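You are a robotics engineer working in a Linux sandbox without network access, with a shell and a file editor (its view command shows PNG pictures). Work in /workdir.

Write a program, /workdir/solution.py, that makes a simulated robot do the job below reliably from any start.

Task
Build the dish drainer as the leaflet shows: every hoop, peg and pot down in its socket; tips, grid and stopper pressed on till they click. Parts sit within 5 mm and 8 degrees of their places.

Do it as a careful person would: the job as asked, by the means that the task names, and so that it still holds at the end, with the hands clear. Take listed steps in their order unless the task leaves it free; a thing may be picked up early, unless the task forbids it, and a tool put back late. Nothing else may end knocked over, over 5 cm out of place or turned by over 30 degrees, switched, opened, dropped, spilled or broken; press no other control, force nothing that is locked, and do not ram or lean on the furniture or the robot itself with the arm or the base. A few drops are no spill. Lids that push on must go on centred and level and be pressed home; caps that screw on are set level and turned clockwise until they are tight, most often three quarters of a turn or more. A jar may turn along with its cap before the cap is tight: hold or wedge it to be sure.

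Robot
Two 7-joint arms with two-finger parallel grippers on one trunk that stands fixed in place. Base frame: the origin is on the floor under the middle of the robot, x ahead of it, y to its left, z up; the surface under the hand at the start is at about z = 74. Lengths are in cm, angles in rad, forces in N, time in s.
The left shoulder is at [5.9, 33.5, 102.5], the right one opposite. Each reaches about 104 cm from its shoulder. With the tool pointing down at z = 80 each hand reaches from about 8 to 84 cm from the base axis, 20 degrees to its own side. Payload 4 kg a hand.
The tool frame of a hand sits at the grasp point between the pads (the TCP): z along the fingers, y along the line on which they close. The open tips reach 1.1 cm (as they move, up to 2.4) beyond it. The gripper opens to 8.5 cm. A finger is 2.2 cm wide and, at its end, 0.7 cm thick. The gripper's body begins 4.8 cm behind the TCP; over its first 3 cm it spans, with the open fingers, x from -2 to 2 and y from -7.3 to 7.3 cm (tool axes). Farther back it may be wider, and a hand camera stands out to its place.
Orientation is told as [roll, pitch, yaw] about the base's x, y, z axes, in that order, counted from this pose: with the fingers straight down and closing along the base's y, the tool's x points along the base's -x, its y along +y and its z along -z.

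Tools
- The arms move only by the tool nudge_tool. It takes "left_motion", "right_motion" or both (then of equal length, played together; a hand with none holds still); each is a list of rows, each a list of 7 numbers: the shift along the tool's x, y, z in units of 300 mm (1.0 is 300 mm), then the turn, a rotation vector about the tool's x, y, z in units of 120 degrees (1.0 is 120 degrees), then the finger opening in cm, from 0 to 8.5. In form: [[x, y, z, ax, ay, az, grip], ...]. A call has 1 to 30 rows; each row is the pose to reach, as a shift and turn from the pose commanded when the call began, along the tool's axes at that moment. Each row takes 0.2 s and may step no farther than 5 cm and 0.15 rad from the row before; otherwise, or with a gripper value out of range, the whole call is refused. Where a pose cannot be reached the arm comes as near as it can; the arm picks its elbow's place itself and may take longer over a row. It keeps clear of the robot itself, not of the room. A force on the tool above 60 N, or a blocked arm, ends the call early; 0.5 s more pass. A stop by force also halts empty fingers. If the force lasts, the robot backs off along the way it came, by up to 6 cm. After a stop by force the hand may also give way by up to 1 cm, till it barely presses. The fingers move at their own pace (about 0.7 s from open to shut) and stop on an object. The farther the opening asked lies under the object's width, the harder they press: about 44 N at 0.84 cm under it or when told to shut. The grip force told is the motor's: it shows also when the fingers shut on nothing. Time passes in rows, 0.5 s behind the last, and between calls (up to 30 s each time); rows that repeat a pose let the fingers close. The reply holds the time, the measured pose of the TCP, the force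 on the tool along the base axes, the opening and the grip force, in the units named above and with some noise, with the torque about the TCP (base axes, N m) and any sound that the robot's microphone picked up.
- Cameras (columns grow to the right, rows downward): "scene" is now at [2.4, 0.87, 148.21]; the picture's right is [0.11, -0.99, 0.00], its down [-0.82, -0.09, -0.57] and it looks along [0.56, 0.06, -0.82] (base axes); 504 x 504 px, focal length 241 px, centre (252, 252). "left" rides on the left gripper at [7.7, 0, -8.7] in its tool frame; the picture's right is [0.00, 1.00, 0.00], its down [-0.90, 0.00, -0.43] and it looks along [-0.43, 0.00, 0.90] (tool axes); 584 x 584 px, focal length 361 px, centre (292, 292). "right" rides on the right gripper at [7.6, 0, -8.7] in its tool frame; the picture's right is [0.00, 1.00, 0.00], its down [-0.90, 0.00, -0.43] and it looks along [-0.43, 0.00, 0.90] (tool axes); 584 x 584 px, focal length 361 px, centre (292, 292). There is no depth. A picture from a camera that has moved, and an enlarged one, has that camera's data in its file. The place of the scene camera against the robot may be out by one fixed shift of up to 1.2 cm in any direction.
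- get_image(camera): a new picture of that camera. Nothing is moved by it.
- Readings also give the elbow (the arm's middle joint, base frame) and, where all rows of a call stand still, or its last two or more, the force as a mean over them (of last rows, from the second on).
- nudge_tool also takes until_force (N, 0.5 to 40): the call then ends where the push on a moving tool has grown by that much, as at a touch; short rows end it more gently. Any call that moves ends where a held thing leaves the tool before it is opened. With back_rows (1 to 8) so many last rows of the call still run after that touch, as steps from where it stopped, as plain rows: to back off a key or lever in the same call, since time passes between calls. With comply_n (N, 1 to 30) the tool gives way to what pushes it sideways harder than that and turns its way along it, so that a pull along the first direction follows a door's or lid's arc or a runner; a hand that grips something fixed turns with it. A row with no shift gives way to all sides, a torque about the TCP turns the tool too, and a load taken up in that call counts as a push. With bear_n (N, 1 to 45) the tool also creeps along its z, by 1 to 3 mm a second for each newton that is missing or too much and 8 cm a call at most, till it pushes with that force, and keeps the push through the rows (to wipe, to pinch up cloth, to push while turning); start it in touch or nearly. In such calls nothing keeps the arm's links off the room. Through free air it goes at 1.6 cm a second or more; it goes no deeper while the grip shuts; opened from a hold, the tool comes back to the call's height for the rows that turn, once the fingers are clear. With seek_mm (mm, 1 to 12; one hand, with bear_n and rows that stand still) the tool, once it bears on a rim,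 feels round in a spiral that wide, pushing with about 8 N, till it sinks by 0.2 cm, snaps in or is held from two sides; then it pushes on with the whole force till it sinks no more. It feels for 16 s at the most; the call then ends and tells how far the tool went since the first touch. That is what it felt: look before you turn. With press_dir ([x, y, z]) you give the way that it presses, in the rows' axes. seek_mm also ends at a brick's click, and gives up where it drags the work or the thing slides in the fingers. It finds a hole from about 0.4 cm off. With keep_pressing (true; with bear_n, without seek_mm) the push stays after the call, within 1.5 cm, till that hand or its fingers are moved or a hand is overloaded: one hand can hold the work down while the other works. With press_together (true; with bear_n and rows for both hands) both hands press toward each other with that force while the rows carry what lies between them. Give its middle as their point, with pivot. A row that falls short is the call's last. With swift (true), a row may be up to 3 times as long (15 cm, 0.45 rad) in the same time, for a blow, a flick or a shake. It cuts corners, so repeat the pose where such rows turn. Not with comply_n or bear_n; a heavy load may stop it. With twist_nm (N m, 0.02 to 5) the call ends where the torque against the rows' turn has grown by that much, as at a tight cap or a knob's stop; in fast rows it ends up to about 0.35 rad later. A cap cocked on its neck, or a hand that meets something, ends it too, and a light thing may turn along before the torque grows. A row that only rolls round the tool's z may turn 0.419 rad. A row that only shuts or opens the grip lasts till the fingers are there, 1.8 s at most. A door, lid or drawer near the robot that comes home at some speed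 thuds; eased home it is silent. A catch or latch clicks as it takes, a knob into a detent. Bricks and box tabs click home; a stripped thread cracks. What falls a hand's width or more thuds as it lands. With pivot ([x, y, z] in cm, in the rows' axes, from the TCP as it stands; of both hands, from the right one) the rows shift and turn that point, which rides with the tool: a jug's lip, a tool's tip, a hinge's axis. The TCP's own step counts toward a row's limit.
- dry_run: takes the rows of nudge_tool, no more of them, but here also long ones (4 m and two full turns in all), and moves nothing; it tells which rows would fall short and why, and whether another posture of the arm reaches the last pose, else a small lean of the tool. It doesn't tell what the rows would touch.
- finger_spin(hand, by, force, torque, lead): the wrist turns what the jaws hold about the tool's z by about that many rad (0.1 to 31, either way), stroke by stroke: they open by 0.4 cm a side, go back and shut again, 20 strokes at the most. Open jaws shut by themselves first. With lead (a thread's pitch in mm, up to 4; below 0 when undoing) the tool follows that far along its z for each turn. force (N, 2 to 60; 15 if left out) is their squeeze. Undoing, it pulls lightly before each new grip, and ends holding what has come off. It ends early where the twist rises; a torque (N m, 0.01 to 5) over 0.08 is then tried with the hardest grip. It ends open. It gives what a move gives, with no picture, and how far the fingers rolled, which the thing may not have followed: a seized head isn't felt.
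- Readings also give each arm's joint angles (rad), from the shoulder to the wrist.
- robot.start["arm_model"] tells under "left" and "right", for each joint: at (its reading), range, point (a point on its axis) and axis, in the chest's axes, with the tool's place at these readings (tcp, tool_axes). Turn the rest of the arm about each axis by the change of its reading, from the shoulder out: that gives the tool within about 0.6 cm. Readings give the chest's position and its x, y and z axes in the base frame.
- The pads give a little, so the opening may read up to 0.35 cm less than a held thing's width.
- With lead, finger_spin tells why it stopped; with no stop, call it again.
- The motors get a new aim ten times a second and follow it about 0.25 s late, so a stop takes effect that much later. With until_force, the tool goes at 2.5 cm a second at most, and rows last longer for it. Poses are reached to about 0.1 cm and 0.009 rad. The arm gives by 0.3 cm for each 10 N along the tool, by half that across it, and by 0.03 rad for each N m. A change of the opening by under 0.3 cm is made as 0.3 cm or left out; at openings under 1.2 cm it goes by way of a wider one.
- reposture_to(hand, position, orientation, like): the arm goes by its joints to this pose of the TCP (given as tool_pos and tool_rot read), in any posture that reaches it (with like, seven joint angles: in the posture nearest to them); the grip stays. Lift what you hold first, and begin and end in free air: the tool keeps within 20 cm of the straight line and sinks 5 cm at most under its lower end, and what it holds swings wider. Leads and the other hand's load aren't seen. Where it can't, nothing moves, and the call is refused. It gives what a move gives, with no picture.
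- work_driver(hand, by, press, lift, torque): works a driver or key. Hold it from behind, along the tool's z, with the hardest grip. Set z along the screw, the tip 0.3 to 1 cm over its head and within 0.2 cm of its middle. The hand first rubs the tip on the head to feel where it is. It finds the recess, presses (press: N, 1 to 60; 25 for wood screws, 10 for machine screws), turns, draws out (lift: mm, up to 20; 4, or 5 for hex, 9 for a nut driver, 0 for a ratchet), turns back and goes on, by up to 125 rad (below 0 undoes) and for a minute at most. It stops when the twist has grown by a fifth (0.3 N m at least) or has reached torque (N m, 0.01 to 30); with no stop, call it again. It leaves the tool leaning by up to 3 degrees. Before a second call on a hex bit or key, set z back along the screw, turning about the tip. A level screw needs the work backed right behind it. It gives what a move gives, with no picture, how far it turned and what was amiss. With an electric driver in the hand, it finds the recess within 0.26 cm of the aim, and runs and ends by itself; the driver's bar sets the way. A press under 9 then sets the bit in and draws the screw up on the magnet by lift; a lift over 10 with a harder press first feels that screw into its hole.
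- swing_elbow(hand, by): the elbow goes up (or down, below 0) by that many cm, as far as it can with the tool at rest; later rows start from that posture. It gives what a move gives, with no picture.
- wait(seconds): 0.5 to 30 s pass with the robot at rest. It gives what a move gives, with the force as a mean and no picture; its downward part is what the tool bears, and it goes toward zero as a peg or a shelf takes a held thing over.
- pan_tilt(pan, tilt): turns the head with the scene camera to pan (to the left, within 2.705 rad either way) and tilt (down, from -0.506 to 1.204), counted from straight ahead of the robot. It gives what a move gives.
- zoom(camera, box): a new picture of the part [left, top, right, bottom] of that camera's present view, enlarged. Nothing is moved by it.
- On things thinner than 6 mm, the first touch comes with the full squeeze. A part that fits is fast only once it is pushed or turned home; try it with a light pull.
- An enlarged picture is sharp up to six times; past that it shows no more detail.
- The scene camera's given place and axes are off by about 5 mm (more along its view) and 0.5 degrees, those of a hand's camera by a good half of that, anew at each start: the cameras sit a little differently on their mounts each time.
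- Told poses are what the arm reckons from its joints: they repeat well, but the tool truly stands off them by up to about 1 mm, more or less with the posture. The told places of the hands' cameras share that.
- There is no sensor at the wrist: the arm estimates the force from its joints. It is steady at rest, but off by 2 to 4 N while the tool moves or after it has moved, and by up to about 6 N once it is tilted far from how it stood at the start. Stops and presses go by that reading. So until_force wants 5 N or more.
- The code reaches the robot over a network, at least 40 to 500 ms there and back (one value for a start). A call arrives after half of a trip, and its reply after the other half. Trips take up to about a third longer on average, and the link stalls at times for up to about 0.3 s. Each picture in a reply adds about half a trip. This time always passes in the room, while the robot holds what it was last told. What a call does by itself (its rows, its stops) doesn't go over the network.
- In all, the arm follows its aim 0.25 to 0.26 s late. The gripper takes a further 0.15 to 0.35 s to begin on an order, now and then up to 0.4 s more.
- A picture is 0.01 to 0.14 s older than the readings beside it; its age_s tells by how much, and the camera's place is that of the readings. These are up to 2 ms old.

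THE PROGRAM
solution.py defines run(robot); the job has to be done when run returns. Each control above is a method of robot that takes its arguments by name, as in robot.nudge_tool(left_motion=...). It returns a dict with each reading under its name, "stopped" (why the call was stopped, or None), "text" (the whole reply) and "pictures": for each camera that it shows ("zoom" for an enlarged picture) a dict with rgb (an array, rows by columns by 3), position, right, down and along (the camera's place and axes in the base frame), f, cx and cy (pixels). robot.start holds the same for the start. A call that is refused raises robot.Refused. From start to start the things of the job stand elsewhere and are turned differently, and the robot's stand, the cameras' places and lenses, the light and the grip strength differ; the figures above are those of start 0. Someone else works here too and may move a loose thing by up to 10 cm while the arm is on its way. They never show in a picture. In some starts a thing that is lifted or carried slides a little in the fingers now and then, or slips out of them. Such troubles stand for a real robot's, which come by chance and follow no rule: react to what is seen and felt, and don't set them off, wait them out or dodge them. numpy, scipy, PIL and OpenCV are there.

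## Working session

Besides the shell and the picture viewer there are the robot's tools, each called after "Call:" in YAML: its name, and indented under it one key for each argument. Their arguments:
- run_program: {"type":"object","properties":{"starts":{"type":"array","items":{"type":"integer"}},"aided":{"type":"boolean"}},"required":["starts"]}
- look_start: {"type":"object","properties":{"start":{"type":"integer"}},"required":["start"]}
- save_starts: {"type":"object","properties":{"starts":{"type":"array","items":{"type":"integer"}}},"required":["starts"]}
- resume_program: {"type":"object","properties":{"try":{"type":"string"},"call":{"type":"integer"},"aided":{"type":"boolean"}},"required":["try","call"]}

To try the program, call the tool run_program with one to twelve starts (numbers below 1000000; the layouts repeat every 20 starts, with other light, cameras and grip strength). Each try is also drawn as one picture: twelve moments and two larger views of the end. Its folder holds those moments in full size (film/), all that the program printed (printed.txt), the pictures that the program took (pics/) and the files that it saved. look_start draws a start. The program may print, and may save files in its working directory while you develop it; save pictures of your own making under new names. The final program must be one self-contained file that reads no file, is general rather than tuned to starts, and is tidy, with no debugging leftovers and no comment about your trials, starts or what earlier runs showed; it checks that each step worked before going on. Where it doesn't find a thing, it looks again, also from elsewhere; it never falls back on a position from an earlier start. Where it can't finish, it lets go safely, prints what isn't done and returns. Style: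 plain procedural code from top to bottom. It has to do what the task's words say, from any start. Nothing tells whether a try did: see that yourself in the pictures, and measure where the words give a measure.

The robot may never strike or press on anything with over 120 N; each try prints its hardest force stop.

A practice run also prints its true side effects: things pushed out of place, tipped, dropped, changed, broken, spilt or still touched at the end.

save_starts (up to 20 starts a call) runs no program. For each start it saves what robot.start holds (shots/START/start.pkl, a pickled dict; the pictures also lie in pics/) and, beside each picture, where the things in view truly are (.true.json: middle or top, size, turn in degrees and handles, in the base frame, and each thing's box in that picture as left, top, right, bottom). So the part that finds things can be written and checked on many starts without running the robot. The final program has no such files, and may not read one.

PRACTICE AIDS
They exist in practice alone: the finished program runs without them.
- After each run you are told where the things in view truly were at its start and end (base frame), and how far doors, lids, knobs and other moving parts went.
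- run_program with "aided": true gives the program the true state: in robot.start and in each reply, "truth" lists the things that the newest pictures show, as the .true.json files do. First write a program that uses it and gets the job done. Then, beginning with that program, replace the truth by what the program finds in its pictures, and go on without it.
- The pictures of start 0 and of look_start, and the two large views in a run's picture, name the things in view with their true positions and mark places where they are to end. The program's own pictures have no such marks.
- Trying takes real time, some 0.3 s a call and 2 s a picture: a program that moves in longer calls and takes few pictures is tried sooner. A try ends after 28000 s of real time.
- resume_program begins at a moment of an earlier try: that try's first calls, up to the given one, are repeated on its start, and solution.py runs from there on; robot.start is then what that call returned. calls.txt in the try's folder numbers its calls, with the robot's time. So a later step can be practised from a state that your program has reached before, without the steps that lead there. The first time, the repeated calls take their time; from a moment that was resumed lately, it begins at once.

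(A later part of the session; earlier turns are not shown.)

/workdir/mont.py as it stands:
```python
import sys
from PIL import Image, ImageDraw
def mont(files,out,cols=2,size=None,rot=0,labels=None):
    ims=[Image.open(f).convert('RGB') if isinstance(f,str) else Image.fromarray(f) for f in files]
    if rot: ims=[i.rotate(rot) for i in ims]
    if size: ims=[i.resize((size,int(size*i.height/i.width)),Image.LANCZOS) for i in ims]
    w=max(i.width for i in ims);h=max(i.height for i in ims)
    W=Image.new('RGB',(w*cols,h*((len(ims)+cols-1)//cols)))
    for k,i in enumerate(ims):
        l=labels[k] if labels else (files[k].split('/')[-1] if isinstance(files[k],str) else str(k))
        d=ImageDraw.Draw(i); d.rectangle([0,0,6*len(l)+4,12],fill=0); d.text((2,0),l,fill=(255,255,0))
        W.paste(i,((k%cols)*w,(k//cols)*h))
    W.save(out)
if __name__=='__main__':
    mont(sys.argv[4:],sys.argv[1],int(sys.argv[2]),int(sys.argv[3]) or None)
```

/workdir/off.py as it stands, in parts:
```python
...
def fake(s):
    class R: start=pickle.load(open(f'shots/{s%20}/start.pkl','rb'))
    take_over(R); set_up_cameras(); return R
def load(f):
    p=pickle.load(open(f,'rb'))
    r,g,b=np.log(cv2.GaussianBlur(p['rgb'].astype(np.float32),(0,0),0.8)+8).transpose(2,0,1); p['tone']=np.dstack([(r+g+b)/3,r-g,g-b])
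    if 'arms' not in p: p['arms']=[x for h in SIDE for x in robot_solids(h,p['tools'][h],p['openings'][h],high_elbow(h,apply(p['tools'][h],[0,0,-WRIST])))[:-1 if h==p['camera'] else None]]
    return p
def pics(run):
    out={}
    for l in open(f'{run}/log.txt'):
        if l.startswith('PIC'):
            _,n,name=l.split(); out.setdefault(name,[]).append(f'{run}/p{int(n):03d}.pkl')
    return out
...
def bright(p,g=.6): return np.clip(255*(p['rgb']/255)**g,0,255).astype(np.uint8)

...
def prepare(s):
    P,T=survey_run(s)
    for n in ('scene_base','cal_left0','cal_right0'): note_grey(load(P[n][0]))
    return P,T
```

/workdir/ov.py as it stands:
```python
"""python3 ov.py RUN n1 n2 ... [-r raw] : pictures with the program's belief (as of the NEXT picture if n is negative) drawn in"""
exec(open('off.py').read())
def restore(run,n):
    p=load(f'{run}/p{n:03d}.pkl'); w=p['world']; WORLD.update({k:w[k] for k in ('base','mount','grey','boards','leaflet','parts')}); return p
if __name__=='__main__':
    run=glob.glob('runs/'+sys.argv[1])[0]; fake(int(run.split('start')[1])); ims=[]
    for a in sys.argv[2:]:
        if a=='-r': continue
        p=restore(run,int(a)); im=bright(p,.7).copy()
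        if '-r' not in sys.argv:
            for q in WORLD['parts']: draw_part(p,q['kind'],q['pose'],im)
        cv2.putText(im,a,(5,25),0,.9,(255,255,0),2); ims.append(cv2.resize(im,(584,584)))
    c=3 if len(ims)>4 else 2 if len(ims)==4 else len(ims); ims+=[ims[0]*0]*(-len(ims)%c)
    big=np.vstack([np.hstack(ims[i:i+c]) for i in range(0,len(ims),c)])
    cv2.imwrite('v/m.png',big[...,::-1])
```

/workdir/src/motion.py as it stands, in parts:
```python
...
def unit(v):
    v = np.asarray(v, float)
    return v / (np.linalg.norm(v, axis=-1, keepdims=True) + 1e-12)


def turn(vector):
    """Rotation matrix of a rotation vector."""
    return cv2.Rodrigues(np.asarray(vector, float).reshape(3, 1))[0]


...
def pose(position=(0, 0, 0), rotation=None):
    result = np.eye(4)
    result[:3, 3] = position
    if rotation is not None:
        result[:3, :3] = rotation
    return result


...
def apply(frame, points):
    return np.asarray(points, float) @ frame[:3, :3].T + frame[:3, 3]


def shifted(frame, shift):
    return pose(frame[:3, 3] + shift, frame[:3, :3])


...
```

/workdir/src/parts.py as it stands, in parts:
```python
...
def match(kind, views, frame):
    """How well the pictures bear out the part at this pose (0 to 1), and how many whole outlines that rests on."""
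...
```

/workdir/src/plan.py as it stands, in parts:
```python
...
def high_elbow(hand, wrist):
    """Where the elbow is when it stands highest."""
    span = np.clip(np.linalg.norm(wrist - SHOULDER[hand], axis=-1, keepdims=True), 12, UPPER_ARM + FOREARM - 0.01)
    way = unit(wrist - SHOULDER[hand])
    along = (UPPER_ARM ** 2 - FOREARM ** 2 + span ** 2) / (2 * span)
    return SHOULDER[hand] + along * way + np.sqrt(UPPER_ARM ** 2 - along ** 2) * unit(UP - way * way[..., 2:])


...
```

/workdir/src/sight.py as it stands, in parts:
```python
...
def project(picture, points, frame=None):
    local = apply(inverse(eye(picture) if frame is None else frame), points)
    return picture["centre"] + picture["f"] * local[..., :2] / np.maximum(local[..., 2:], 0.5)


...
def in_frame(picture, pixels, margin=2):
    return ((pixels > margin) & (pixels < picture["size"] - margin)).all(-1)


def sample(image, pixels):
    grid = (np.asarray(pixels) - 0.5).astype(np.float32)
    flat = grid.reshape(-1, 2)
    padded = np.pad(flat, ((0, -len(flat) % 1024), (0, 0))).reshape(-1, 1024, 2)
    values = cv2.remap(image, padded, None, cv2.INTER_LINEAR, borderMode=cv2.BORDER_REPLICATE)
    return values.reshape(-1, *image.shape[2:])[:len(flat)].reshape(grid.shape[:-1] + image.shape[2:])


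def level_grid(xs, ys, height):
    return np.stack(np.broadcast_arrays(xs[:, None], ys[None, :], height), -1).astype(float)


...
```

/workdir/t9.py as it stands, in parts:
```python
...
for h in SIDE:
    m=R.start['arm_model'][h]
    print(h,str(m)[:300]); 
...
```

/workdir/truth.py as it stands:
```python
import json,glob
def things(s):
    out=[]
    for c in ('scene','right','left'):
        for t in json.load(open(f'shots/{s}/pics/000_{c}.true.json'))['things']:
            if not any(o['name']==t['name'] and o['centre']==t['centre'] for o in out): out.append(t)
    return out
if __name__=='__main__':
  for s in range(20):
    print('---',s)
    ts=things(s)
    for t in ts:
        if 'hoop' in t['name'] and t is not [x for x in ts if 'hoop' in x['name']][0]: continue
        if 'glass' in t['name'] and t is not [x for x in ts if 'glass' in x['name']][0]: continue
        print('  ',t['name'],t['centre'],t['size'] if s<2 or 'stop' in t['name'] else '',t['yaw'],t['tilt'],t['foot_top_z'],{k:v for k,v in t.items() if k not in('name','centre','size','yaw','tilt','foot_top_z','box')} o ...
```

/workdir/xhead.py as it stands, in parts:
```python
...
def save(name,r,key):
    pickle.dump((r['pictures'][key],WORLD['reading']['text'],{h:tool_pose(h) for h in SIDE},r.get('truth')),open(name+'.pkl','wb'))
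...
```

View /workdir/v/m.png

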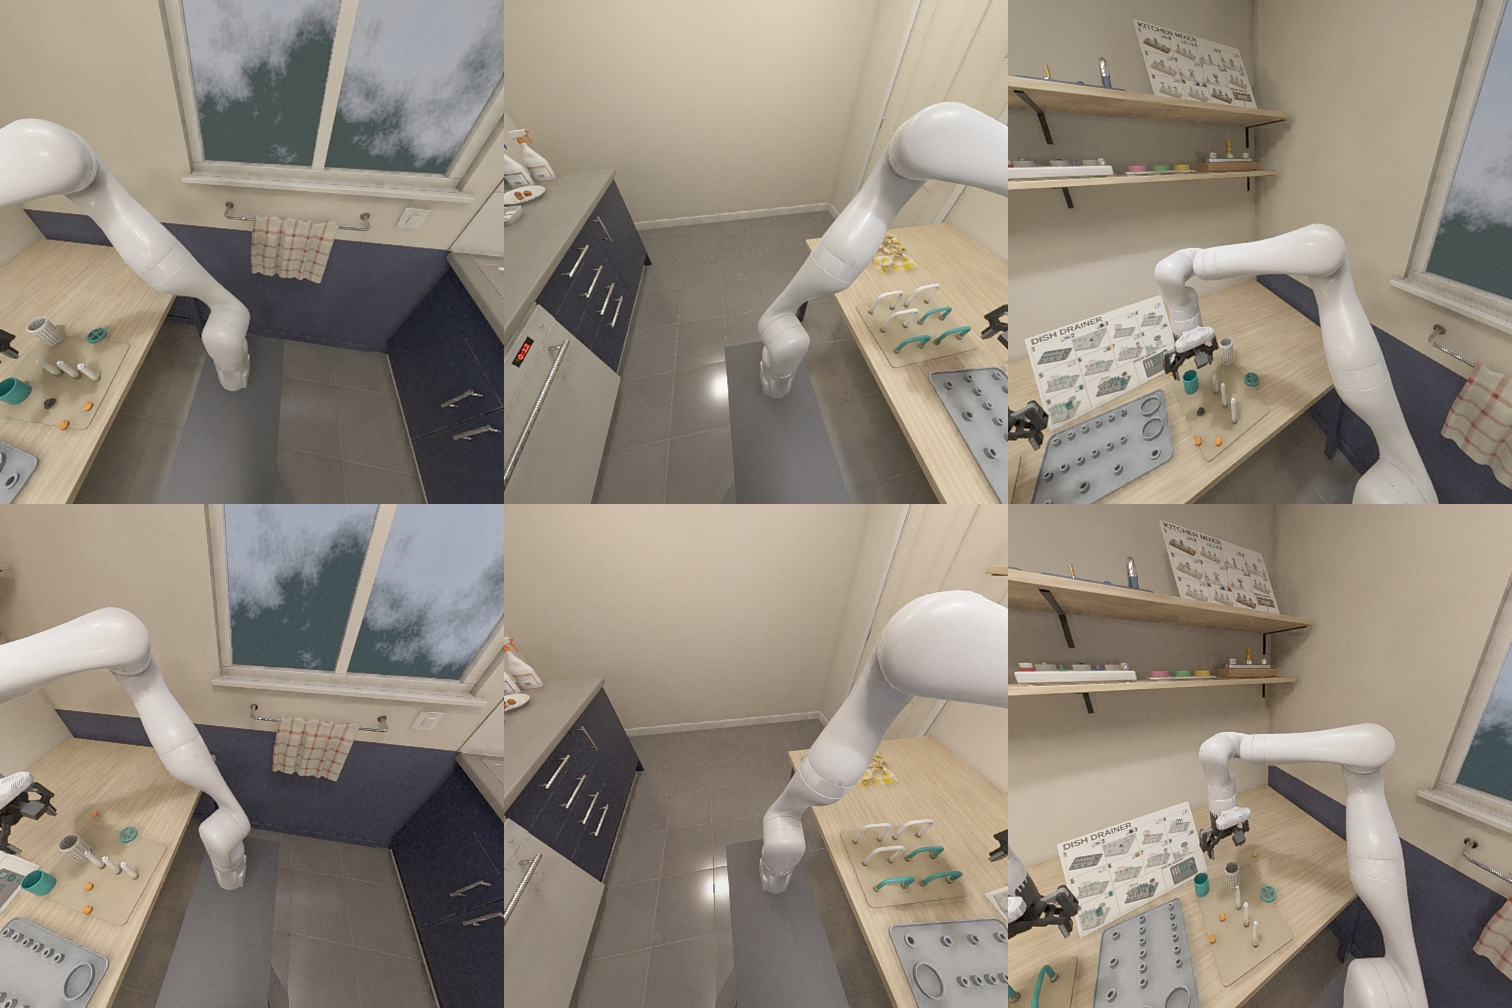

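```bash
cd /workdir && cat > t14.py <<'E'
exec(open('off.py').read())
ims=[]
for s in range(20):
    P,T=prepare(s); p=load(P['scene'][0]); g=level_grid(np.arange(120,0,-.5),np.arange(-40,-110,-.5),TABLE)
    im=sample(bright(p),project(p,g)).copy()
    for y in (-70,-80,-90): im[::4,int((-40-y)*2)]=(255,0,0)
    cv2.putText(im,str(s),(2,15),0,.5,(255,255,0),1); ims.append(im)
cv2.imwrite('v/m.png',np.vstack([np.hstack(ims[:10]),np.hstack(ims[10:])])[...,::-1])
E
python3 t14.py
```

```text
(no output)
```

View /workdir/v/m.png

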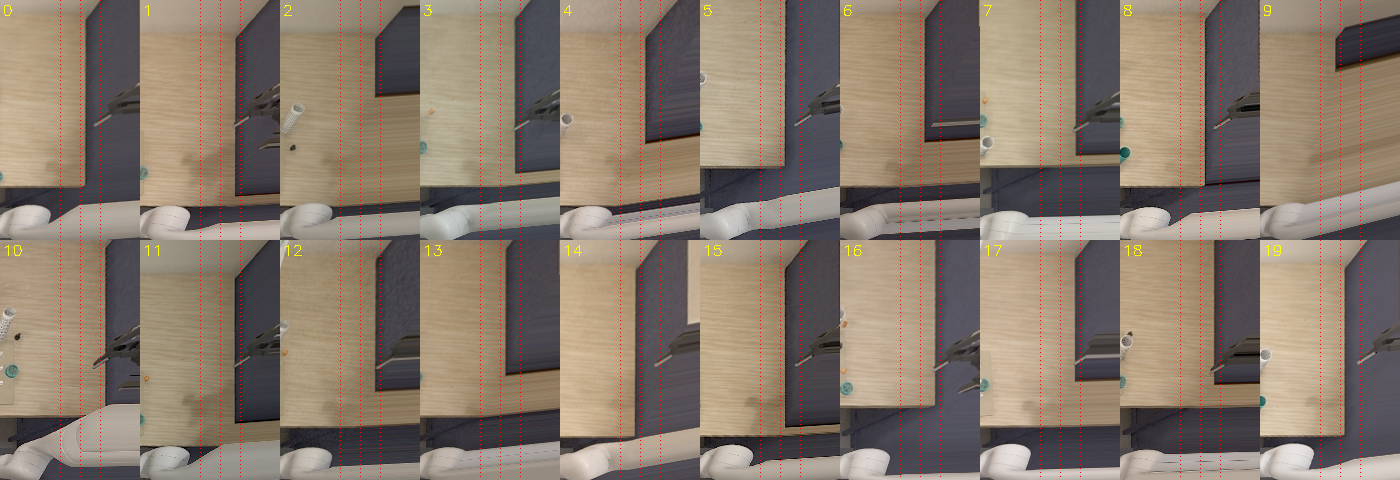

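```bash
cd /workdir && cat > fk.py <<'E'
exec(open('off.py').read())
R0=fake(0); AM=R0.start['arm_model']; CH=np.array(R0.start['chest position'] if 'chest position' in R0.start else [0,0,102.48])
def joints_of(h):
    m=AM[h]; J=m['joints'] if 'joints' in m else None
    return m,J
def fk(h,q,full=False):
    m=AM[h]; F=np.eye(4); pts=[]; axs=[]
    for j,qq in zip(m['joints'],q):
        a=np.array(j['axis'],float); p=np.array(j['point'],float); R=turn(unit(a)*(qq-j['at']))
        pts.append(apply(F,p)+CH); axs.append(F[:3,:3]@unit(a)); F=F@pose(p-R@p,R)
    T=shifted(F@pose(m['tcp'],np.array(m['tool_axes'],float).T),CH)
    return (T,np.array(pts),np.array(axs)) if full else T
def moves(run):
    out=[]
    for l in open(run+'/log.txt'):
        if l.startswith(' .'):
            q=np.array(l[l.index(' q [')+4:].split(']')[0].split(),float); out.append((float(l.split()[1]),'left' if l.split()[2]=='l' else 'right',q,l))
    return out
def swivel(h,q):
    T,P,A=fk(h,q,True); w=apply(T,[0,0,-WRIST]); e=P[3]; u=unit(w-SHOULDER[h]); he=high_elbow(h,w)
    a,b=[unit((x-SHOULDER[h])-u*(u@(x-SHOULDER[h]))) for x in (he,e)]
    return np.arctan2(np.cross(a,b)@u,a@b),T,w,e
E
python3 - <<'E'
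exec(open('/workdir/fk.py').read())
print({k:(v if k!='joints' else v[0]) for k,v in AM['right'].items()}); print([j['range'] for j in AM['right']['joints']])
M=[m for m in moves('runs/014_start5') if m[1]=='right' and 590<m[0]<660]
for t,h,q,l in M:
    s,T,w,e=swivel(h,q); print(t,T[:3,3].round(),'z',T[:3,2].round(1),'w',w.round(),'e',e.round(),'sw',round(s,2),q)
E
```

```text
{'at': [0.19932, 0.36093, -0.47508, 1.34774, 0.16162, 1.47044, 2.47959], 'range': [[-3.05433, 3.05433], [-2.19911, 2.19911], [-3.05433, 3.05433], [0.03491, 2.53073], [-3.05433, 3.05433], [-2.04204, 2.04204], [-3.05433, 3.05433]], 'point': [[6.0, -33.0, -12.84], [6.11, -33.53, 0.0], [13.51, -32.68, 19.68], [20.41, -30.71, 39.47], [36.37, -17.42, 37.51], [44.66, -10.91, 36.45], [44.65, -10.87, 19.71]], 'axis': [[0.0, 0.0, 1.0], [-0.198, 0.9802, 0.0], [-0.3461, -0.0699, -0.9356], [-0.5955, 0.7869, 0.1615], [-0.7836, -0.6134, 0.0992], [-0.6163, 0.7875, 0.0013], [0.0, -0.0017, 1.0]], 'slides': [False, False, False, False, False, False, False], 'tcp': [44.65, -10.85, 5.5], 'tool_axes': [[-1.0, -0.002, 0.0], [-0.002, 1.0, 0.0017], [0.0, 0.0017, -1.0]]}Traceback (most recent call last):
  File "<stdin>", line 2, in <module>
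KeyError: 'joints'
```

```bash
cd /workdir && python3 - <<'E'
s=open('fk.py').read()
a=s.index('def joints_of'); b=s.index('def moves')
s=s[:a]+'''def fk(h,q,full=False):
    m=AM[h]; F=np.eye(4); pts=[]; axs=[]
    for a,p,at,qq in zip(m['axis'],m['point'],m['at'],q):
        a=unit(a); p=np.array(p,float); R=turn(a*(qq-at))
        pts.append(apply(F,p)+CH); axs.append(F[:3,:3]@a); F=F@pose(p-R@p,R)
    T=shifted(F@pose(m['tcp'],np.array(m['tool_axes'],float).T),CH)
    return (T,np.array(pts),np.array(axs)) if full else T
'''+s[b:]
open('fk.py','w').write(s)
E
python3 - <<'E'
exec(open('/workdir/fk.py').read())
M=[m for m in moves('runs/014_start5') if m[1]=='right' and 585<m[0]<655]
for t,h,q,l in M:
    s,T,w,e=swivel(h,q); print(t,T[:3,3].round(),'z',T[:3,2].round(1),'w',w.round(),'e',e.round(),'sw',round(s,2),q)
D=[]
for run in glob.glob('runs/014_start*'):
    for t,h,q,l in moves(run):
        s,T,w,e=swivel(h,q); D.append((SIDE[h],s,*T[:3,3],*T[:3,2],*w,*e,*q,t,int(run.split('start')[1])))
D=np.array(D); np.save('v/moves.npy',D); R=D[D[:,0]<0]
print(len(D),np.percentile(R[:,1],[0,1,5,25,50,75,95,99,100]),np.percentile(R[:,12],[0,.5,1,2,5]))
E
```

```text
586.0 [ 47. -25.  85.] z [-0. -0. -1.] w [ 47. -25. 116.] e [ 33. -50. 130.] sw 0.85 [-0.52  0.88 -1.2   1.86  0.93  1.11 -0.17]
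587.5 [ 47. -25.  85.] z [-0. -0. -1.] w [ 47. -25. 116.] e [ 33. -50. 130.] sw 0.85 [-0.52  0.88 -1.2   1.86  0.93  1.11 -0.17]
588.9 [ 47. -25.  88.] z [-0. -0. -1.] w [ 47. -25. 119.] e [ 32. -50. 131.] sw 0.86 [-0.55  0.84 -1.26  1.83  0.88  1.18 -0.13]
591.4 [53.  7. 88.] z [-0. -0. -1.] w [ 53.   8. 119.] e [ 42. -22. 121.] sw 1.03 [ 0.33  1.13 -1.14  0.98  0.97  1.5   0.13]
593.0 [54.  7. 87.] z [ 0.  0. -1.] w [ 54.   7. 118.] e [ 42. -22. 121.] sw 1.03 [ 0.32  1.14 -1.14  0.99  0.98  1.48  0.12]
595.6 [54.  7. 85.] z [ 0. -0. -1.] w [ 54.   7. 116.] e [ 43. -22. 120.] sw 1.01 [ 0.32  1.16 -1.11  1.02  0.99  1.43  0.1 ]
598.0 [54.  7. 85.] z [ 0. -0. -1.] w [ 54.   7. 116.] e [ 43. -22. 120.] sw 1.01 [ 0.32  1.16 -1.11  1.02  0.99  1.43  0.1 ]
599.4 [54.  7. 90.] z [ 0. -0. -1.] w [ 54.   7. 121.] e [ 41. -22. 122.] sw 1.0 [ 0.33  1.1  -1.12  0.96  0.94  1.51  0.14]
602.3 [ 54. -12.  91.] z [-0.3  0.  -1. ] w [ 63. -12. 120.] e [ 43. -36. 123.] sw 0.99 [-0.06  1.08 -1.13  1.05  0.7   1.68 -0.06]
604.9 [ 49. -22.  89.] z [ 0.   0.6 -0.8] w [ 49. -40. 115.] e [ 28. -62. 123.] sw 1.13 [-0.89  1.09 -1.39  1.81  0.61  0.9  -0.18]
609.8 [50. -8. 86.] z [-0.2 -0.4 -0.9] w [ 56.   6. 113.] e [ 43. -21. 120.] sw 0.86 [ 0.33  1.16 -0.94  0.99  0.89  1.85  0.04]
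611.3 [ 48. -12.  79.] z [-0.2 -0.5 -0.9] w [ 55.   2. 106.] e [ 44. -25. 118.] sw 0.87 [ 0.23  1.21 -0.93  1.21  0.93  1.7  -0.04]
613.2 [ 48. -12.  78.] z [-0.2 -0.5 -0.9] w [ 55.   2. 104.] e [ 45. -24. 117.] sw 0.86 [ 0.24  1.23 -0.91  1.21  0.94  1.67 -0.05]
614.7 [ 48. -12.  78.] z [-0.2 -0.5 -0.9] w [ 55.   2. 104.] e [ 45. -24. 117.] sw 0.86 [ 0.24  1.23 -0.91  1.21  0.94  1.67 -0.05]
616.1 [ 48. -12.  80.] z [-0.2 -0.5 -0.9] w [ 55.   3. 107.] e [ 44. -25. 119.] sw 0.85 [ 0.24  1.19 -0.92  1.21  0.91  1.7  -0.03]
619.8 [ 49. -51.  80.] z [ 0.3  0.5 -0.8] w [ 39. -66. 105.] e [  9. -74. 110.] sw 1.36 [-1.47  1.41 -1.42  1.76  0.93  0.96  1.02]
621.9 [ 49. -50.  78.] z [ 0.3  0.5 -0.8] w [ 39. -66. 103.] e [ 10. -75. 109.] sw 1.35 [-1.46  1.44 -1.38  1.76  0.96  0.93  1.03]
623.4 [ 49. -51.  77.] z [ 0.3  0.5 -0.8] w [ 39. -66. 102.] e [ 10. -75. 109.] sw 1.34 [-1.46  1.44 -1.37  1.76  0.97  0.93  1.03]
624.9 [ 49. -51.  83.] z [ 0.3  0.5 -0.8] w [ 39. -66. 108.] e [  9. -74. 112.] sw 1.37 [-1.48  1.37 -1.46  1.75  0.9   1.    1.01]
627.7 [ 46. -45.  92.] z [ 0.2 -0.2 -1. ] w [ 40. -38. 121.] e [ 19. -58. 134.] sw 0.83 [-1.06  0.73 -1.41  2.04  1.15  1.13  0.7 ]
630.8 [ 56. -49.  92.] z [-0.3 -0.  -1. ] w [ 65. -49. 121.] e [ 34. -55. 124.] sw 0.9 [-0.65  1.04 -1.04  1.03  0.79  1.75  0.59]
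632.4 [ 55. -52.  91.] z [-0.3  0.  -1. ] w [ 64. -52. 121.] e [ 33. -57. 124.] sw 0.91 [-0.7   1.05 -1.05  1.03  0.81  1.76  0.64]
635.5 [ 45. -48.  91.] z [ 0.2 -0.2 -1. ] w [ 39. -42. 121.] e [ 16. -59. 134.] sw 0.83 [-1.16  0.73 -1.41  2.04  1.15  1.1   0.79]
638.7 [ 46. -46.  85.] z [ 0.2 -0.7 -0.7] w [ 39. -25. 106.] e [ 35. -46. 129.] sw 0.69 [-0.4   0.89 -0.93  2.18  1.55  1.46  0.34]
640.3 [ 48. -51.  80.] z [ 0.2 -0.7 -0.7] w [ 41. -31. 102.] e [ 36. -51. 126.] sw 0.69 [-0.5   1.   -0.83  2.15  1.75  1.4   0.35]
642.5 [ 48. -51.  77.] z [ 0.2 -0.7 -0.7] w [ 41. -30.  99.] e [ 39. -50. 123.] sw 0.69 [-0.47  1.08 -0.78  2.15  1.81  1.41  0.28]
644.0 [ 48. -51.  77.] z [ 0.2 -0.7 -0.7] w [ 41. -30.  99.] e [ 39. -50. 123.] sw 0.69 [-0.47  1.08 -0.78  2.15  1.81  1.41  0.28]
645.5 [ 48. -52.  80.] z [ 0.2 -0.7 -0.7] w [ 41. -30. 102.] e [ 37. -50. 126.] sw 0.68 [-0.49  1.   -0.82  2.15  1.75  1.41  0.35]
649.4 [ 49. -55.  80.] z [ 0.4  0.5 -0.8] w [ 36. -70. 104.] e [  5. -75. 109.] sw 1.37 [-1.57  1.44 -1.41  1.74  0.89  0.89  1.33]
651.7 [ 49. -55.  79.] z [ 0.4  0.5 -0.8] w [ 36. -69. 102.] e [  5. -75. 109.] sw 1.34 [-1.56  1.44 -1.37  1.75  0.92  0.86  1.34]
653.1 [ 49. -55.  79.] z [ 0.4  0.5 -0.8] w [ 36. -70. 102.] e [  5. -75. 109.] sw 1.34 [-1.56  1.44 -1.37  1.74  0.92  0.86  1.34]
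654.6 [ 49. -55.  83.] z [ 0.4  0.5 -0.8] w [ 36. -70. 107.] e [  5. -74. 111.] sw 1.35 [-1.57  1.37 -1.44  1.73  0.84  0.92  1.33]
4317 [-1.01 -0.72 -0.28  0.13  0.5   0.7   1.11  1.38  2.08] [-75.1  -74.82 -74.59 -74.02 -65.94]
```

```bash
cd /workdir && python3 - <<'E'
exec(open('/workdir/fk.py').read())
D=np.load('v/moves.npy')
for side in (-1,1):
  R=D[D[:,0]==side]; w=R[:,8:11]-SHOULDER['right' if side<0 else 'left']; sw=-side*R[:,1]
  b=side*np.arctan2(w[:,1],w[:,0]); el=np.arctan2(w[:,2],np.hypot(w[:,0],w[:,1])); sp=np.linalg.norm(w,axis=1)
  X=np.c_[np.ones(len(R)),b,el,sp/50,b*el,side*R[:,6],R[:,5]]
  c=np.linalg.lstsq(X,sw,rcond=None)[0]; res=sw-X@c; print(side,c,res.std())
  for s in np.unique(R[:,-1]):
    m=R[:,-1]==s; print(int(s),res[m][np.linspace(0,m.sum()-1,16).astype(int)].round(1))
E
```

```text
-1 [ 0.04  0.11  0.    0.34 -0.47 -0.43  0.19] 0.39854640033931776
0 [-0.3 -0.3 -0.5 -0.6 -0.5 -0.5 -0.2  0.5  0.8  1.   0.4  0.2  0.5  0.3 -0.   0.1]
1 [-0.2 -0.1  0.2  0.3 -0.3 -0.4 -0.3 -0.2  0.2  0.3  0.1  0.4  0.2  0.3  0.2  0.2]
2 [-0.1  0.1  0.6 -0.1  0.2  0.5 -0.  -0.   0.   0.4  0.1 -0.2  0.   0.3  0.2  0.6]
3 [-0.1  0.3 -0.2 -0.4 -0.3  0.1 -0.1  0.  -0.2  0.2  0.2  0.4  0.3  0.2 -0.   0.1]
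5 [-0.2 -0.4  0.3  0.5  0.6  0.5  0.4  0.   0.6  0.7  0.2  0.3  0.2  0.2  0.1  0.5]
6 [-0.2  0.   0.2 -0.1 -0.1 -0.1 -0.   0.1  0.1 -0.1 -0.2 -0.3 -0.3 -0.7 -0.8 -0.6]
9 [-0.2 -0.4 -0.4 -0.3 -0.7 -0.6 -0.7 -0.7 -0.6 -1.2 -1.  -1.3 -0.9 -0.4 -0.7 -0.7]
14 [-0.2 -0.1 -0.3 -0.2 -0.5 -0.5 -0.1 -0.4 -0.2 -0.1  0.3  0.4  0.4  0.3  0.3  0.2]
17 [ 0.   0.2  0.2  0.1  0.2  0.2  0.3  0.2  0.3  0.3 -0.   0.1  0.  -0.  -0.  -0. ]
18 [-0.1 -0.9  0.1  0.   0.1  0.1 -0.1  0.1 -0.1  0.  -0.6 -0.2 -0.7 -0.1 -0.1 -0.3]
1 [ 0.32 -0.21 -0.07 -0.2   0.05 -0.41 -0.06] 0.23417286556125627
0 [ 0.  -0.  -0.1 -0.1 -0.1 -0.  -0.1  0.   0.  -0.  -0.1 -0.  -0.1  0.1  0.2  1. ]
1 [ 0.  -0.2 -0.1 -0.1 -0.  -0.1 -0.  -0.  -0.1 -0.1  0.   0.   0.   0.1  0.1  0.1]
2 [ 0.   0.2 -0.1 -0.  -0.  -0.2 -0.  -0.2 -0.1 -0.1 -0.2 -0.  -0.2 -0.1 -0.2 -0.1]
3 [-0.  -0.2 -0.1  0.  -0.  -0.   0.1 -0.1 -0.3 -0.1 -0.3 -0.4 -0.3 -0.5 -0.5 -0.4]
5 [ 0.1  0.3  0.2  0.3  0.3  0.2  0.3  0.2  0.3  0.3  0.2  0.2  0.1  0.2  0.1 -0. ]
6 [ 0.   0.1 -0.  -0.   0.   0.   0.1  0.1 -0.1  0.1  0.2  0.  -0.1  0.   0.3  0.3]
9 [0.2 0.6 0.3 0.2 0.3 0.2 0.3 0.4 0.3 0.3 0.3 0.5 0.4 0.3 0.3 0.6]
14 [-0.  -0.  -0.1 -0.1  0.4  0.2  0.  -0.2  0.1 -0.1 -0.1 -0.2 -0.5 -0.3 -0.3 -0.3]
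17 [ 0.  -0.   0.   0.   0.1  0.1  0.3  0.1  0.   0.1 -0.2  0.  -0.1 -0.3 -0.3 -0.2]
18 [ 0.  -0.2  0.   0.   0.1  0.3  0.1  0.2  0.2  0.3  0.2  0.3  0.1  0.2  0.1  0.2]
```

```bash
cd /workdir && cat > lg.sh <<'E'
#!/bin/bash
# lg.sh RUN 'from-regex' NLINES [extra-exclude]
awk -v p="$2" '$0~p{f=1} f' runs/$1/log.txt | grep -vE "^ \.|anchor${4:+|$4}" | awk '/^PIC/{printf "[%s%s]",$2,substr($3,1,1);next}{print}' | sed 's/  */ /g; s/array//g; s/np.float64//g' | head -$3 | cut -c1-170
E
chmod +x lg.sh; ./lg.sh 014_start0 'calibration' 36 | grep -v "fit \(low\|tall\)" | tail -28; ./lg.sh 014_start0 "== ..peg., 0" 24
```

```text
 fit peg 0.61 0.45 [ 69.47 -21.58 74.73] 90
 fit peg 0.6 0.4 [ 69.21 -14.15 74.73] 90
 fit peg 0.59 0.42 [69.04 -8.8 74.73] 90
 fit peg 0.58 0.4 [69.06 -9.75 74.73] 90
 fit peg 0.58 0.42 [ 69.35 -18.1 74.73] 90
hunt peg [ 51.9 -22.22 76. ]
[20r][21r][22s] fit peg 0.41 0.27 [ 67.42 -31.13 80.2 ] 0
 fit peg 0.32 0.21 [ 67.34 -32.88 74.72] 90
 fit peg 0.27 0.64 [ 50.16 -25.23 80.21] 0
[23r][24r] fit peg 0.14 0.29 [ 48.32 -28.78 74.72] 90
 fit peg 0.1 0.68 [ 50.15 -25.16 80.2 ] 0
examined peg [ 50.15 -25.16 80.2 ] 0 0.68 T [0.05 0.14 0. ] tilt 0/0
 fit brush pot 0.71 0.66 [ 53.96 -15.48 77.31] 0
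 fit cutlery pot 0.56 0.88 [ 71.59 -33.25 76.65] 90
 fit grid 0.48 0.47 [ 31.53 -37.6 74.63] 0
 fit grid 0.31 0.33 [ 31.23 -37.64 74.63] 0
 fit grid 0.23 0.07 [ 33.83 -37.73 74.62] 0
 fit grid 0.09 0.05 [ 31.59 -40.32 74.62] 0
 fit tip 0.83 0.9 [ 37.36 -16.37 74.97] 180
 fit tip 0.83 0.85 [ 62.46 -14.09 74.96] 180
 fit tip 0.78 0.87 [ 33.67 -32.09 74.96] 180
 fit stopper 0.7 0.16 [42.55 -0.36 76.95] 136
 fit stopper 0.66 0.78 [ 31.28 -21.78 75.35] 0
== ('stopper', 0) 0 70.6
[25r][26r] fit stopper 0.57 0.95 [ 31.21 -21.74 75.34] 0
examined stopper [ 31.21 -21.74 75.34] 0 0.95 
way ('right', False, 1.0, 'lean', ([10., 10.]), 'to', 0)
[27r]before grasp stopper [-0.08 0.03 -0.01] 0.95 1.0 
== ('peg', 0) 0 224.6
way ('right', False, 1.4, 'lean', ([20., 20.]), 'to', 0)
[62r]before grasp peg [ 0.05 -0.13 -0.01] 0.95 1.0 T [ 0.09 0.01 -0. ] tilt 0/0
[63s][64r] held peg 0.83 [-0.05 0.07 -0.01] [-0.01 -0.01 -0. ] T [-0. 0.02 0.07] tilt 1/1
 held peg 0.8 [-0.06 0.09 0.02] [-0.01 -0.01 -0. ] T [-0. 0.02 0.03] tilt 1/1
 correction [-0.03 0.01 0.01] 0.011
 inserted peg left -0.0
 clicked False -0.0
== ('peg', 0) 1 250.2
[65s][66r]checked ('peg', 0) 0.92 1.57 rise 0.01 T [0.05 0.06 0.01] tilt 0/0
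== ('peg', 1) 0 250.2
[67r][68r] fit peg 0.39 0.42 [ 69.44 -21.2 74.72] 90
 fit peg 0.38 0.38 [ 69.53 -23.78 74.72] 90
 fit peg 0.38 0.42 [ 69.37 -19.22 74.72] 90
 fit peg 0.29 0.4 [ 69.59 -25.24 74.72] 90
examined peg [ 69.37 -19.22 74.72] 90 0.42 T [25.47 5.88 -5.48] tilt 90/0
[69r][70r] fit peg 0.37 0.45 [ 69.48 -22.63 74.72] 90
 fit peg 0.36 0.42 [ 69.39 -20.39 74.72] 90
 fit peg 0.31 0.42 [ 69.32 -18.45 74.72] 90
 fit peg 0.25 0.55 [ 69.25 -16.29 74.72] 90
examined peg [ 69.25 -16.29 74.72] 90 0.55 T [25.35 8.81 -5.48] tilt 90/0
[71r][72r] fit peg 0.42 0.42 [ 68.57 -19.11 74.72] 90
 fit peg 0.3 0.45 [ 69.32 -18.11 74.72] 90
 fit peg 0.25 0.55 [ 69.23 -15.65 74.72] 90
```

```bash
cd /workdir && python3 - <<'E'
import glob,re,collections,numpy as np
S=collections.defaultdict(list)
for d in sorted(glob.glob('runs/014_start*')):
    s=d.split('start')[1]
    for l in open(d+'/log.txt'):
        m=re.match(r'examined (.*?) \[(.*?)\] (\d+) ([\d.]+) (?:T \[(.*?)\] tilt (\d+)/(\d+))?',l)
        if m:
            k=m[1]; ok='?' if not m[5] else 'true' if np.linalg.norm(np.array(m[5].split(),float))<.7 and abs(int(m[6])-int(m[7]))<12 else 'pose' if np.linalg.norm(np.array(m[5].split(),float))<2.5 else 'false'
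            S[k,ok].append(f"{float(m[4])*100:.0f}"+(f"({s}:{m[6]}/{m[7]})" if ok=='pose' else f"({s})" if ok=='true' and float(m[4])<.8 else ''))
for k in sorted(S):
    v=sorted(S[k],key=lambda x:int(re.match(r'\d+',x)[0])); print(k,len(v),' '.join(v[:14]) if k[1]=='true' else ' '.join(v[-14:]))
E
grep -h "^leaflet" runs/014_start*/log.txt | cut -c1-90; python3 - <<'E'
import pickle
for s in (0,5,6): print(pickle.load(open(f'/workdir/v/world{s}.pkl','rb'))['leaflet'][:2,3])
E
```

```text
('brush pot', 'pose') 6 36(3:0/13) 36(3:0/13) 40(3:0/13) 44(5:0/0) 48(5:0/0) 49(0:0/0)
('brush pot', 'true') 8 65(2) 77(3) 96 96 96 101 101 104
('cutlery pot', 'false') 1 38
('cutlery pot', 'pose') 15 39(14:12/13) 40(2:90/90) 41(6:180/0) 42(14:73/13) 43(14:73/13) 47(2:169/12) 50(14:15/13) 52(5:0/0) 54(5:0/0) 61(9:180/0) 67(18:180/0) 68(14:167/13) 71(14:167/13) 76(18:180/0)
('cutlery pot', 'true') 21 60(2) 67(14) 69(18) 69(9) 74(2) 76(2) 77(1) 77(18) 78(0) 78(2) 78(9) 80 80 80
('grid', 'pose') 6 36(5:0/12) 37(5:0/12) 37(5:0/12) 39(5:0/12) 40(5:0/12) 47(5:0/12)
('grid', 'true') 13 40(5) 40(5) 41(5) 41(5) 45(5) 51(0) 79(17) 80 80 81 84 85 88
('low hoop', 'true') 6 76(17) 76(17) 77(17) 77(17) 79(17) 81
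('peg', 'false') 36 49 50 50 50 51 51 51 52 52 52 53 55 55 64
('peg', 'true') 4 61(5) 64(2) 68(0) 69(5)
('stopper', '?') 21 80 80 80 81 81 81 91 91 92 93 94 94 95 95
('tip', 'false') 46 43 43 43 43 43 44 45 45 45 45 46 103 103 105
('tip', 'pose') 8 65(2:135/40) 66(2:135/29) 67(14:90/72) 88(14:135/48) 88(5:180/0) 88(5:180/0) 91(0:180/0) 104(5:180/135)
('tip', 'true') 68 71(14) 72(14) 74(14) 75(14) 78(0) 79(17) 79(5) 80 80 83 88 88 92 92
leaflet 0.29754728 (array([69.9, -6. ]), np.float64(0.06000000000000037))
leaflet 0.29995212 (array([60.91,  8.4 ]), np.float64(-0.19999999999999982))
leaflet 0.2923598 (array([67.64,  9.  ]), np.float64(0.12000000000000041))
leaflet 0.2885261 (array([69.08, -9.  ]), np.float64(0.06000000000000037))
leaflet 0.28301004 (array([83.17,  0.6 ]), np.float64(0.24000000000000057))
leaflet 0.28510085 (array([61.03,  4.8 ]), np.float64(0.10000000000000042))
leaflet 0.27380878 (array([69.01, -3.6 ]), np.float64(3.3306690738754696e-16))
leaflet 0.27716726 (array([78.41,  3.  ]), np.float64(0.04000000000000037))
leaflet 0.29435897 (array([71.34,  6.6 ]), np.float64(-0.17999999999999983))
leaflet 0.29713762 (array([60.22,  4.8 ]), np.float64(0.12000000000000041))
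[68.79732977 -5.4       ]
[79.16261411  3.6       ]
[73.28391124  6.6       ]
```

```bash
cd /workdir && ./lg.sh 014_start5 'base' 12 | cut -c1-250 | grep -v "fit"; grep -n "^examined grid" runs/014_start5/log.txt | head -2; grep -B8 "^examined grid" runs/014_start5/log.txt | grep PIC | head -2; grep -B12 "^examined cutlery" runs/014_start6/log.txt | grep PIC | head -2;  python3 ov.py 014_start5 6 7 17 18 19 21 -r
```

```text
base [0.09, 0.42] 18
[3s]leaflet 0.27716726 (([78.41, 3. ]), (0.04000000000000037))
[4s][5s][6s][7s][8l][9l][10l][11l][12l][13l][14r][15r][16r][17r][18r][19r]calibration 0.22679596543172437 {'left': ([-0.01, 0.02, -0.05, -0.38, 5.61, -1.06]), 'right': ([
1280:examined grid [ 55.98 -37.21  74.64] 0 0.36 T [-0.02  0.09 -0.56] tilt 0/12
1298:examined grid [ 55.99 -37.24  74.64] 0 0.37 T [-0.01  0.06 -0.56] tilt 0/12
PIC 291 right
PIC 292 right
PIC 109 right
PIC 110 right
```

View /workdir/v/m.png

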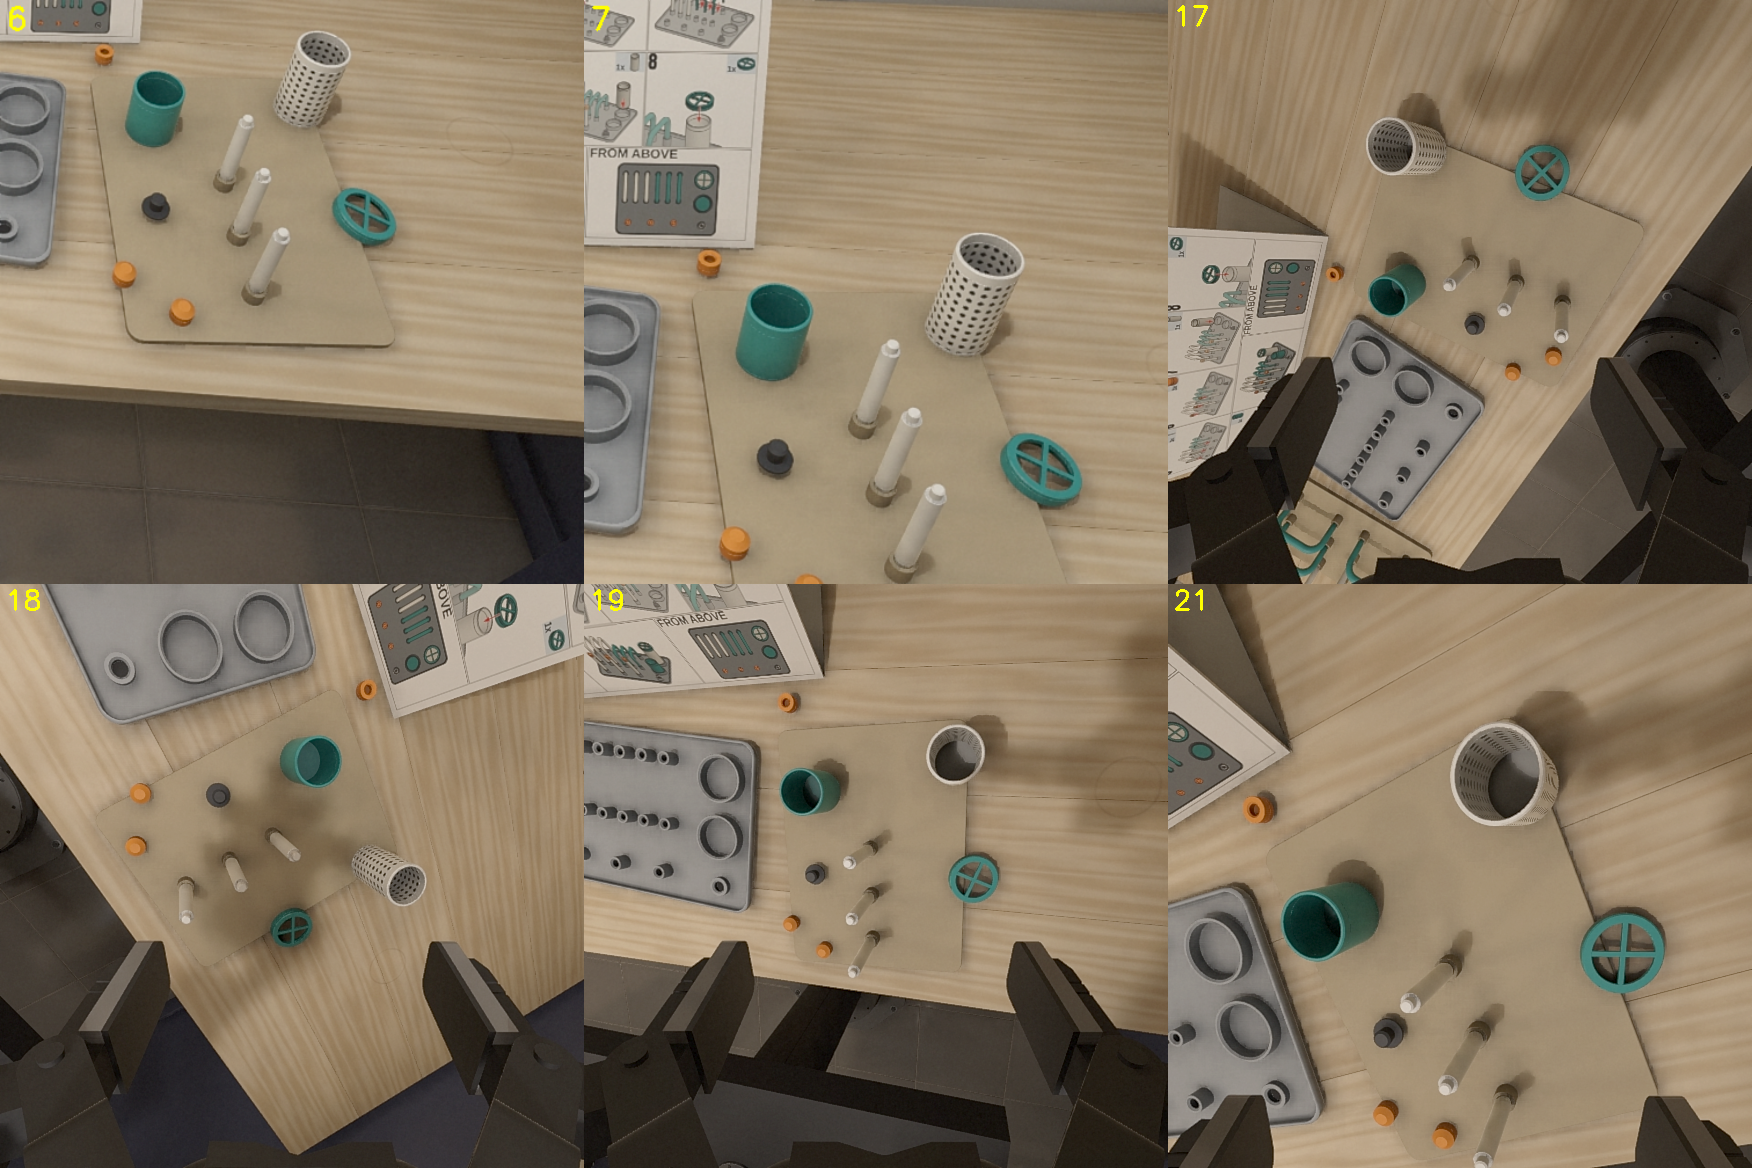

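```bash
cd /workdir && ./lg.sh 014_start5 'calibration' 40 "fit (low|tall)" | head -24 | cut -c1-100; cat t8.py
```

```text
calibration 0.22679596543172437 {'left': ([-0.01, 0.02, -0.05, -0.38, 5.61, -1.06]), 'right': ([-0.1
 fit peg 0.47 0.31 [ 72.84 -34.46 80.2 ] 0
 fit peg 0.44 0.29 [ 67.02 -33.39 80.2 ] 0
 fit peg 0.4 0.47 [ 69.97 -32. 80.2 ] 0
 fit peg 0.36 0.32 [ 71.15 -35.64 80.2 ] 0
 fit peg 0.33 0.64 [ 59.18 -24.14 80.2 ] 0
 fit peg 0.28 0.29 [ 70.83 -34.44 74.72] 90
hunt peg [ 61.01 -24.82 76. ]
[20r][21r][22s] fit peg 0.44 0.34 [ 68.22 -33.13 80.2 ] 0
 fit peg 0.42 0.25 [ 71.93 -35.28 80.2 ] 0
 fit peg 0.26 0.36 [ 68.05 -34.64 80.2 ] 0
 fit peg 0.22 0.36 [ 69.02 -31.48 80.2 ] 0
[23r][24r] fit peg 0.28 0.4 [ 68.11 -33.63 80.2 ] 0
 fit peg 0.15 0.37 [ 70.89 -32.3 80.2 ] 0
 fit peg 0.14 0.35 [ 68.13 -35.3 80.2 ] 0
 fit peg 0.11 0.35 [ 68.77 -38.34 74.72] 90
examined peg [ 68.11 -33.63 80.2 ] 0 0.4 T [ 9.11 -9.63 -0. ] tilt 0/0
hunt peg [ 71.86 -22. 76. ]
[25r][26r][27s] fit peg 0.34 0.27 [ 72.45 -35.69 80.2 ] 0
 fit peg 0.3 0.3 [ 70.26 -35.97 80.2 ] 0
 fit peg 0.27 0.33 [ 68.34 -33.03 80.2 ] 0
 fit peg 0.22 0.34 [ 68.21 -34.77 80.2 ] 0
hunt peg [ 49.86 -22. 76. ]
[28r][29r][30s] fit peg 0.27 0.64 [ 52.97 -24.45 80.2 ] 0
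exec(open('off.py').read())
import io
V=len(sys.argv)>2
if not V: LOG=io.StringIO()
for s in eval(sys.argv[1]):
    P,T=prepare(s); p=load(P['scene'][0]); t0=time.time(); find_table([p]); WORLD['leaflet']=find_leaflet(p); c=WORLD['base'][:3,3]
    front=np.flatnonzero(WORLD['table'][:,90,0]>0)[0]-c[0]
    L=[load(P[n][0]) for n in ('scene_left','over_left0','over_left1','over_left2')]; R=[load(P[n][0]) for n in ('scene_near','scene_far','over_right0','over_right1','over_right2')]
    for k in ('low hoop','tall hoop'): search(k,L,[c[0]-22,c[1]+12],[c[0]+25,c[1]+52],3)
    lo,hi=[c[0]-28,-55],[c[0]+30,c[1]-10]
    search('peg',R,lo,hi,3); find_boards()
    for k in ('brush pot','cutlery pot','grid','tip','stopper'): search(k,R,lo,hi,COUNTS[k])
    out=[]; worst={}
    for part in WORLD['parts']:
        k=part['kind']; m=middle_of(k,part['pose']); ts=[t for t in T if kind_of(t)==k]; tl=np.degrees(tilt_of(part['pose']))
        if not ts: out+=[f"{k}? {m.round(1)} {tl:.0f} s{part['score']:.2f}"]*int(tl>1 or part['score']<.7); continue
        t=min(ts,key=lambda t:np.linalg.norm(t['centre']-m)); e=m-t['centre']
        if np.linalg.norm(e)>.3 or abs(tl-t['tilt'])>3 or part['score']<.55: out.append(f"{k} e{e.round(1)} {tl:.0f}/{t['tilt']} s{part['score']:.2f}")
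    print(s,f'{time.time()-t0:.0f}s f{front:.0f} n',len(WORLD['parts']),'; '.join(out),flush=True)
    pickle.dump({k:WORLD[k] for k in ('parts','boards','leaflet','table')},open(f'v/world{s}.pkl','wb'))
```

```bash
cd /workdir && cat > t15.py <<'E'
exec(open('ov.py').read().split("if __name__")[0])
for run in sorted(glob.glob('runs/014_start*')):
    s=int(run.split('start')[1]); fake(s); restore(run,20); W=dict(WORLD); out=[]
    T=[t for n in (6,7,17,18,19) for t in load(f'{run}/p{n:03d}.pkl')['truth']]
    for n in (6,17,18,19):
        p=load(f'{run}/p{n:03d}.pkl'); tone=(p['tone']-WORLD['grey'][p['camera']]).astype(np.float32); A=[];B=[]
        for t in T:
            if t['name']!='glass peg': continue
            c=np.array(t['centre']); pts=c+np.linspace(-2,4,12)[:,None]*UP; u=project(p,pts); side=unit(np.cross(c-eye(p)[:3,3],UP))
            if in_frame(p,u).all(): A.append(sample(tone,u)); B+=[sample(tone,project(p,pts+k*side)) for k in (-1.4,1.4)]
        if A:
            a,b=np.median(np.concatenate(A),0),np.median(np.concatenate(B),0); out.append('%s w%.2f/%.2f l%+.2f/%+.2f'%(p['camera'][0],a[1:].sum()/.36,b[1:].sum()/.36,a[0],b[0]))
    print(s,' | '.join(out))
E
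python3 t15.py
```

```text
0 s w0.50/1.13 l+0.06/-0.16 | r w0.61/1.06 l+0.01/-0.18 | r w1.05/0.98 l-0.37/-0.12 | r w0.85/1.01 l-0.19/-0.13
1 s w0.49/1.09 l+0.25/-0.12 | r w0.84/1.00 l-0.23/-0.17 | r w1.04/0.96 l-0.44/-0.18 | r w0.80/0.95 l-0.46/-0.12
14 s w0.52/1.15 l+0.07/-0.18 | r w0.55/1.21 l-0.05/-0.55 | r w1.05/1.01 l-0.44/-0.21 | r w0.82/1.05 l-0.25/-0.28
17 s w0.43/1.10 l+0.11/-0.16 | r w0.49/1.05 l+0.02/-0.29 | r w0.82/1.00 l-0.40/-0.32 | r w0.87/0.96 l-0.47/-0.20
18 s w0.51/1.13 l+0.12/-0.09 | r w0.58/1.21 l+0.16/-0.42 | r w0.68/0.98 l-0.28/-0.07 | r w0.77/1.26 l-0.18/-0.52
2 s w0.50/1.14 l+0.30/-0.07 | r w0.98/0.97 l-0.20/-0.06 | r w0.59/1.03 l+0.20/-0.01 | r w0.98/0.99 l-0.32/-0.07
3 s w0.52/1.09 l+0.12/-0.10 | r w0.65/1.08 l-0.09/-0.31 | r w1.03/0.99 l-0.46/-0.17 | r w0.92/1.01 l-0.30/-0.14
5 s w0.55/1.11 l+0.08/-0.09 | r w0.88/0.99 l-0.41/-0.14 | r w0.69/1.32 l-0.03/-0.55 | r w1.08/0.97 l-0.32/-0.08
6 s w0.57/1.11 l+0.12/-0.14 | r w0.71/1.38 l-0.10/-0.67 | r w1.05/0.96 l-0.46/-0.14 | r w0.73/1.00 l-0.16/-0.24
9 s w0.44/1.08 l+0.14/-0.23 | r w0.74/0.97 l-0.16/-0.23 | r w0.46/1.01 l+0.08/-0.30 | r w0.93/0.94 l-0.46/-0.26
```

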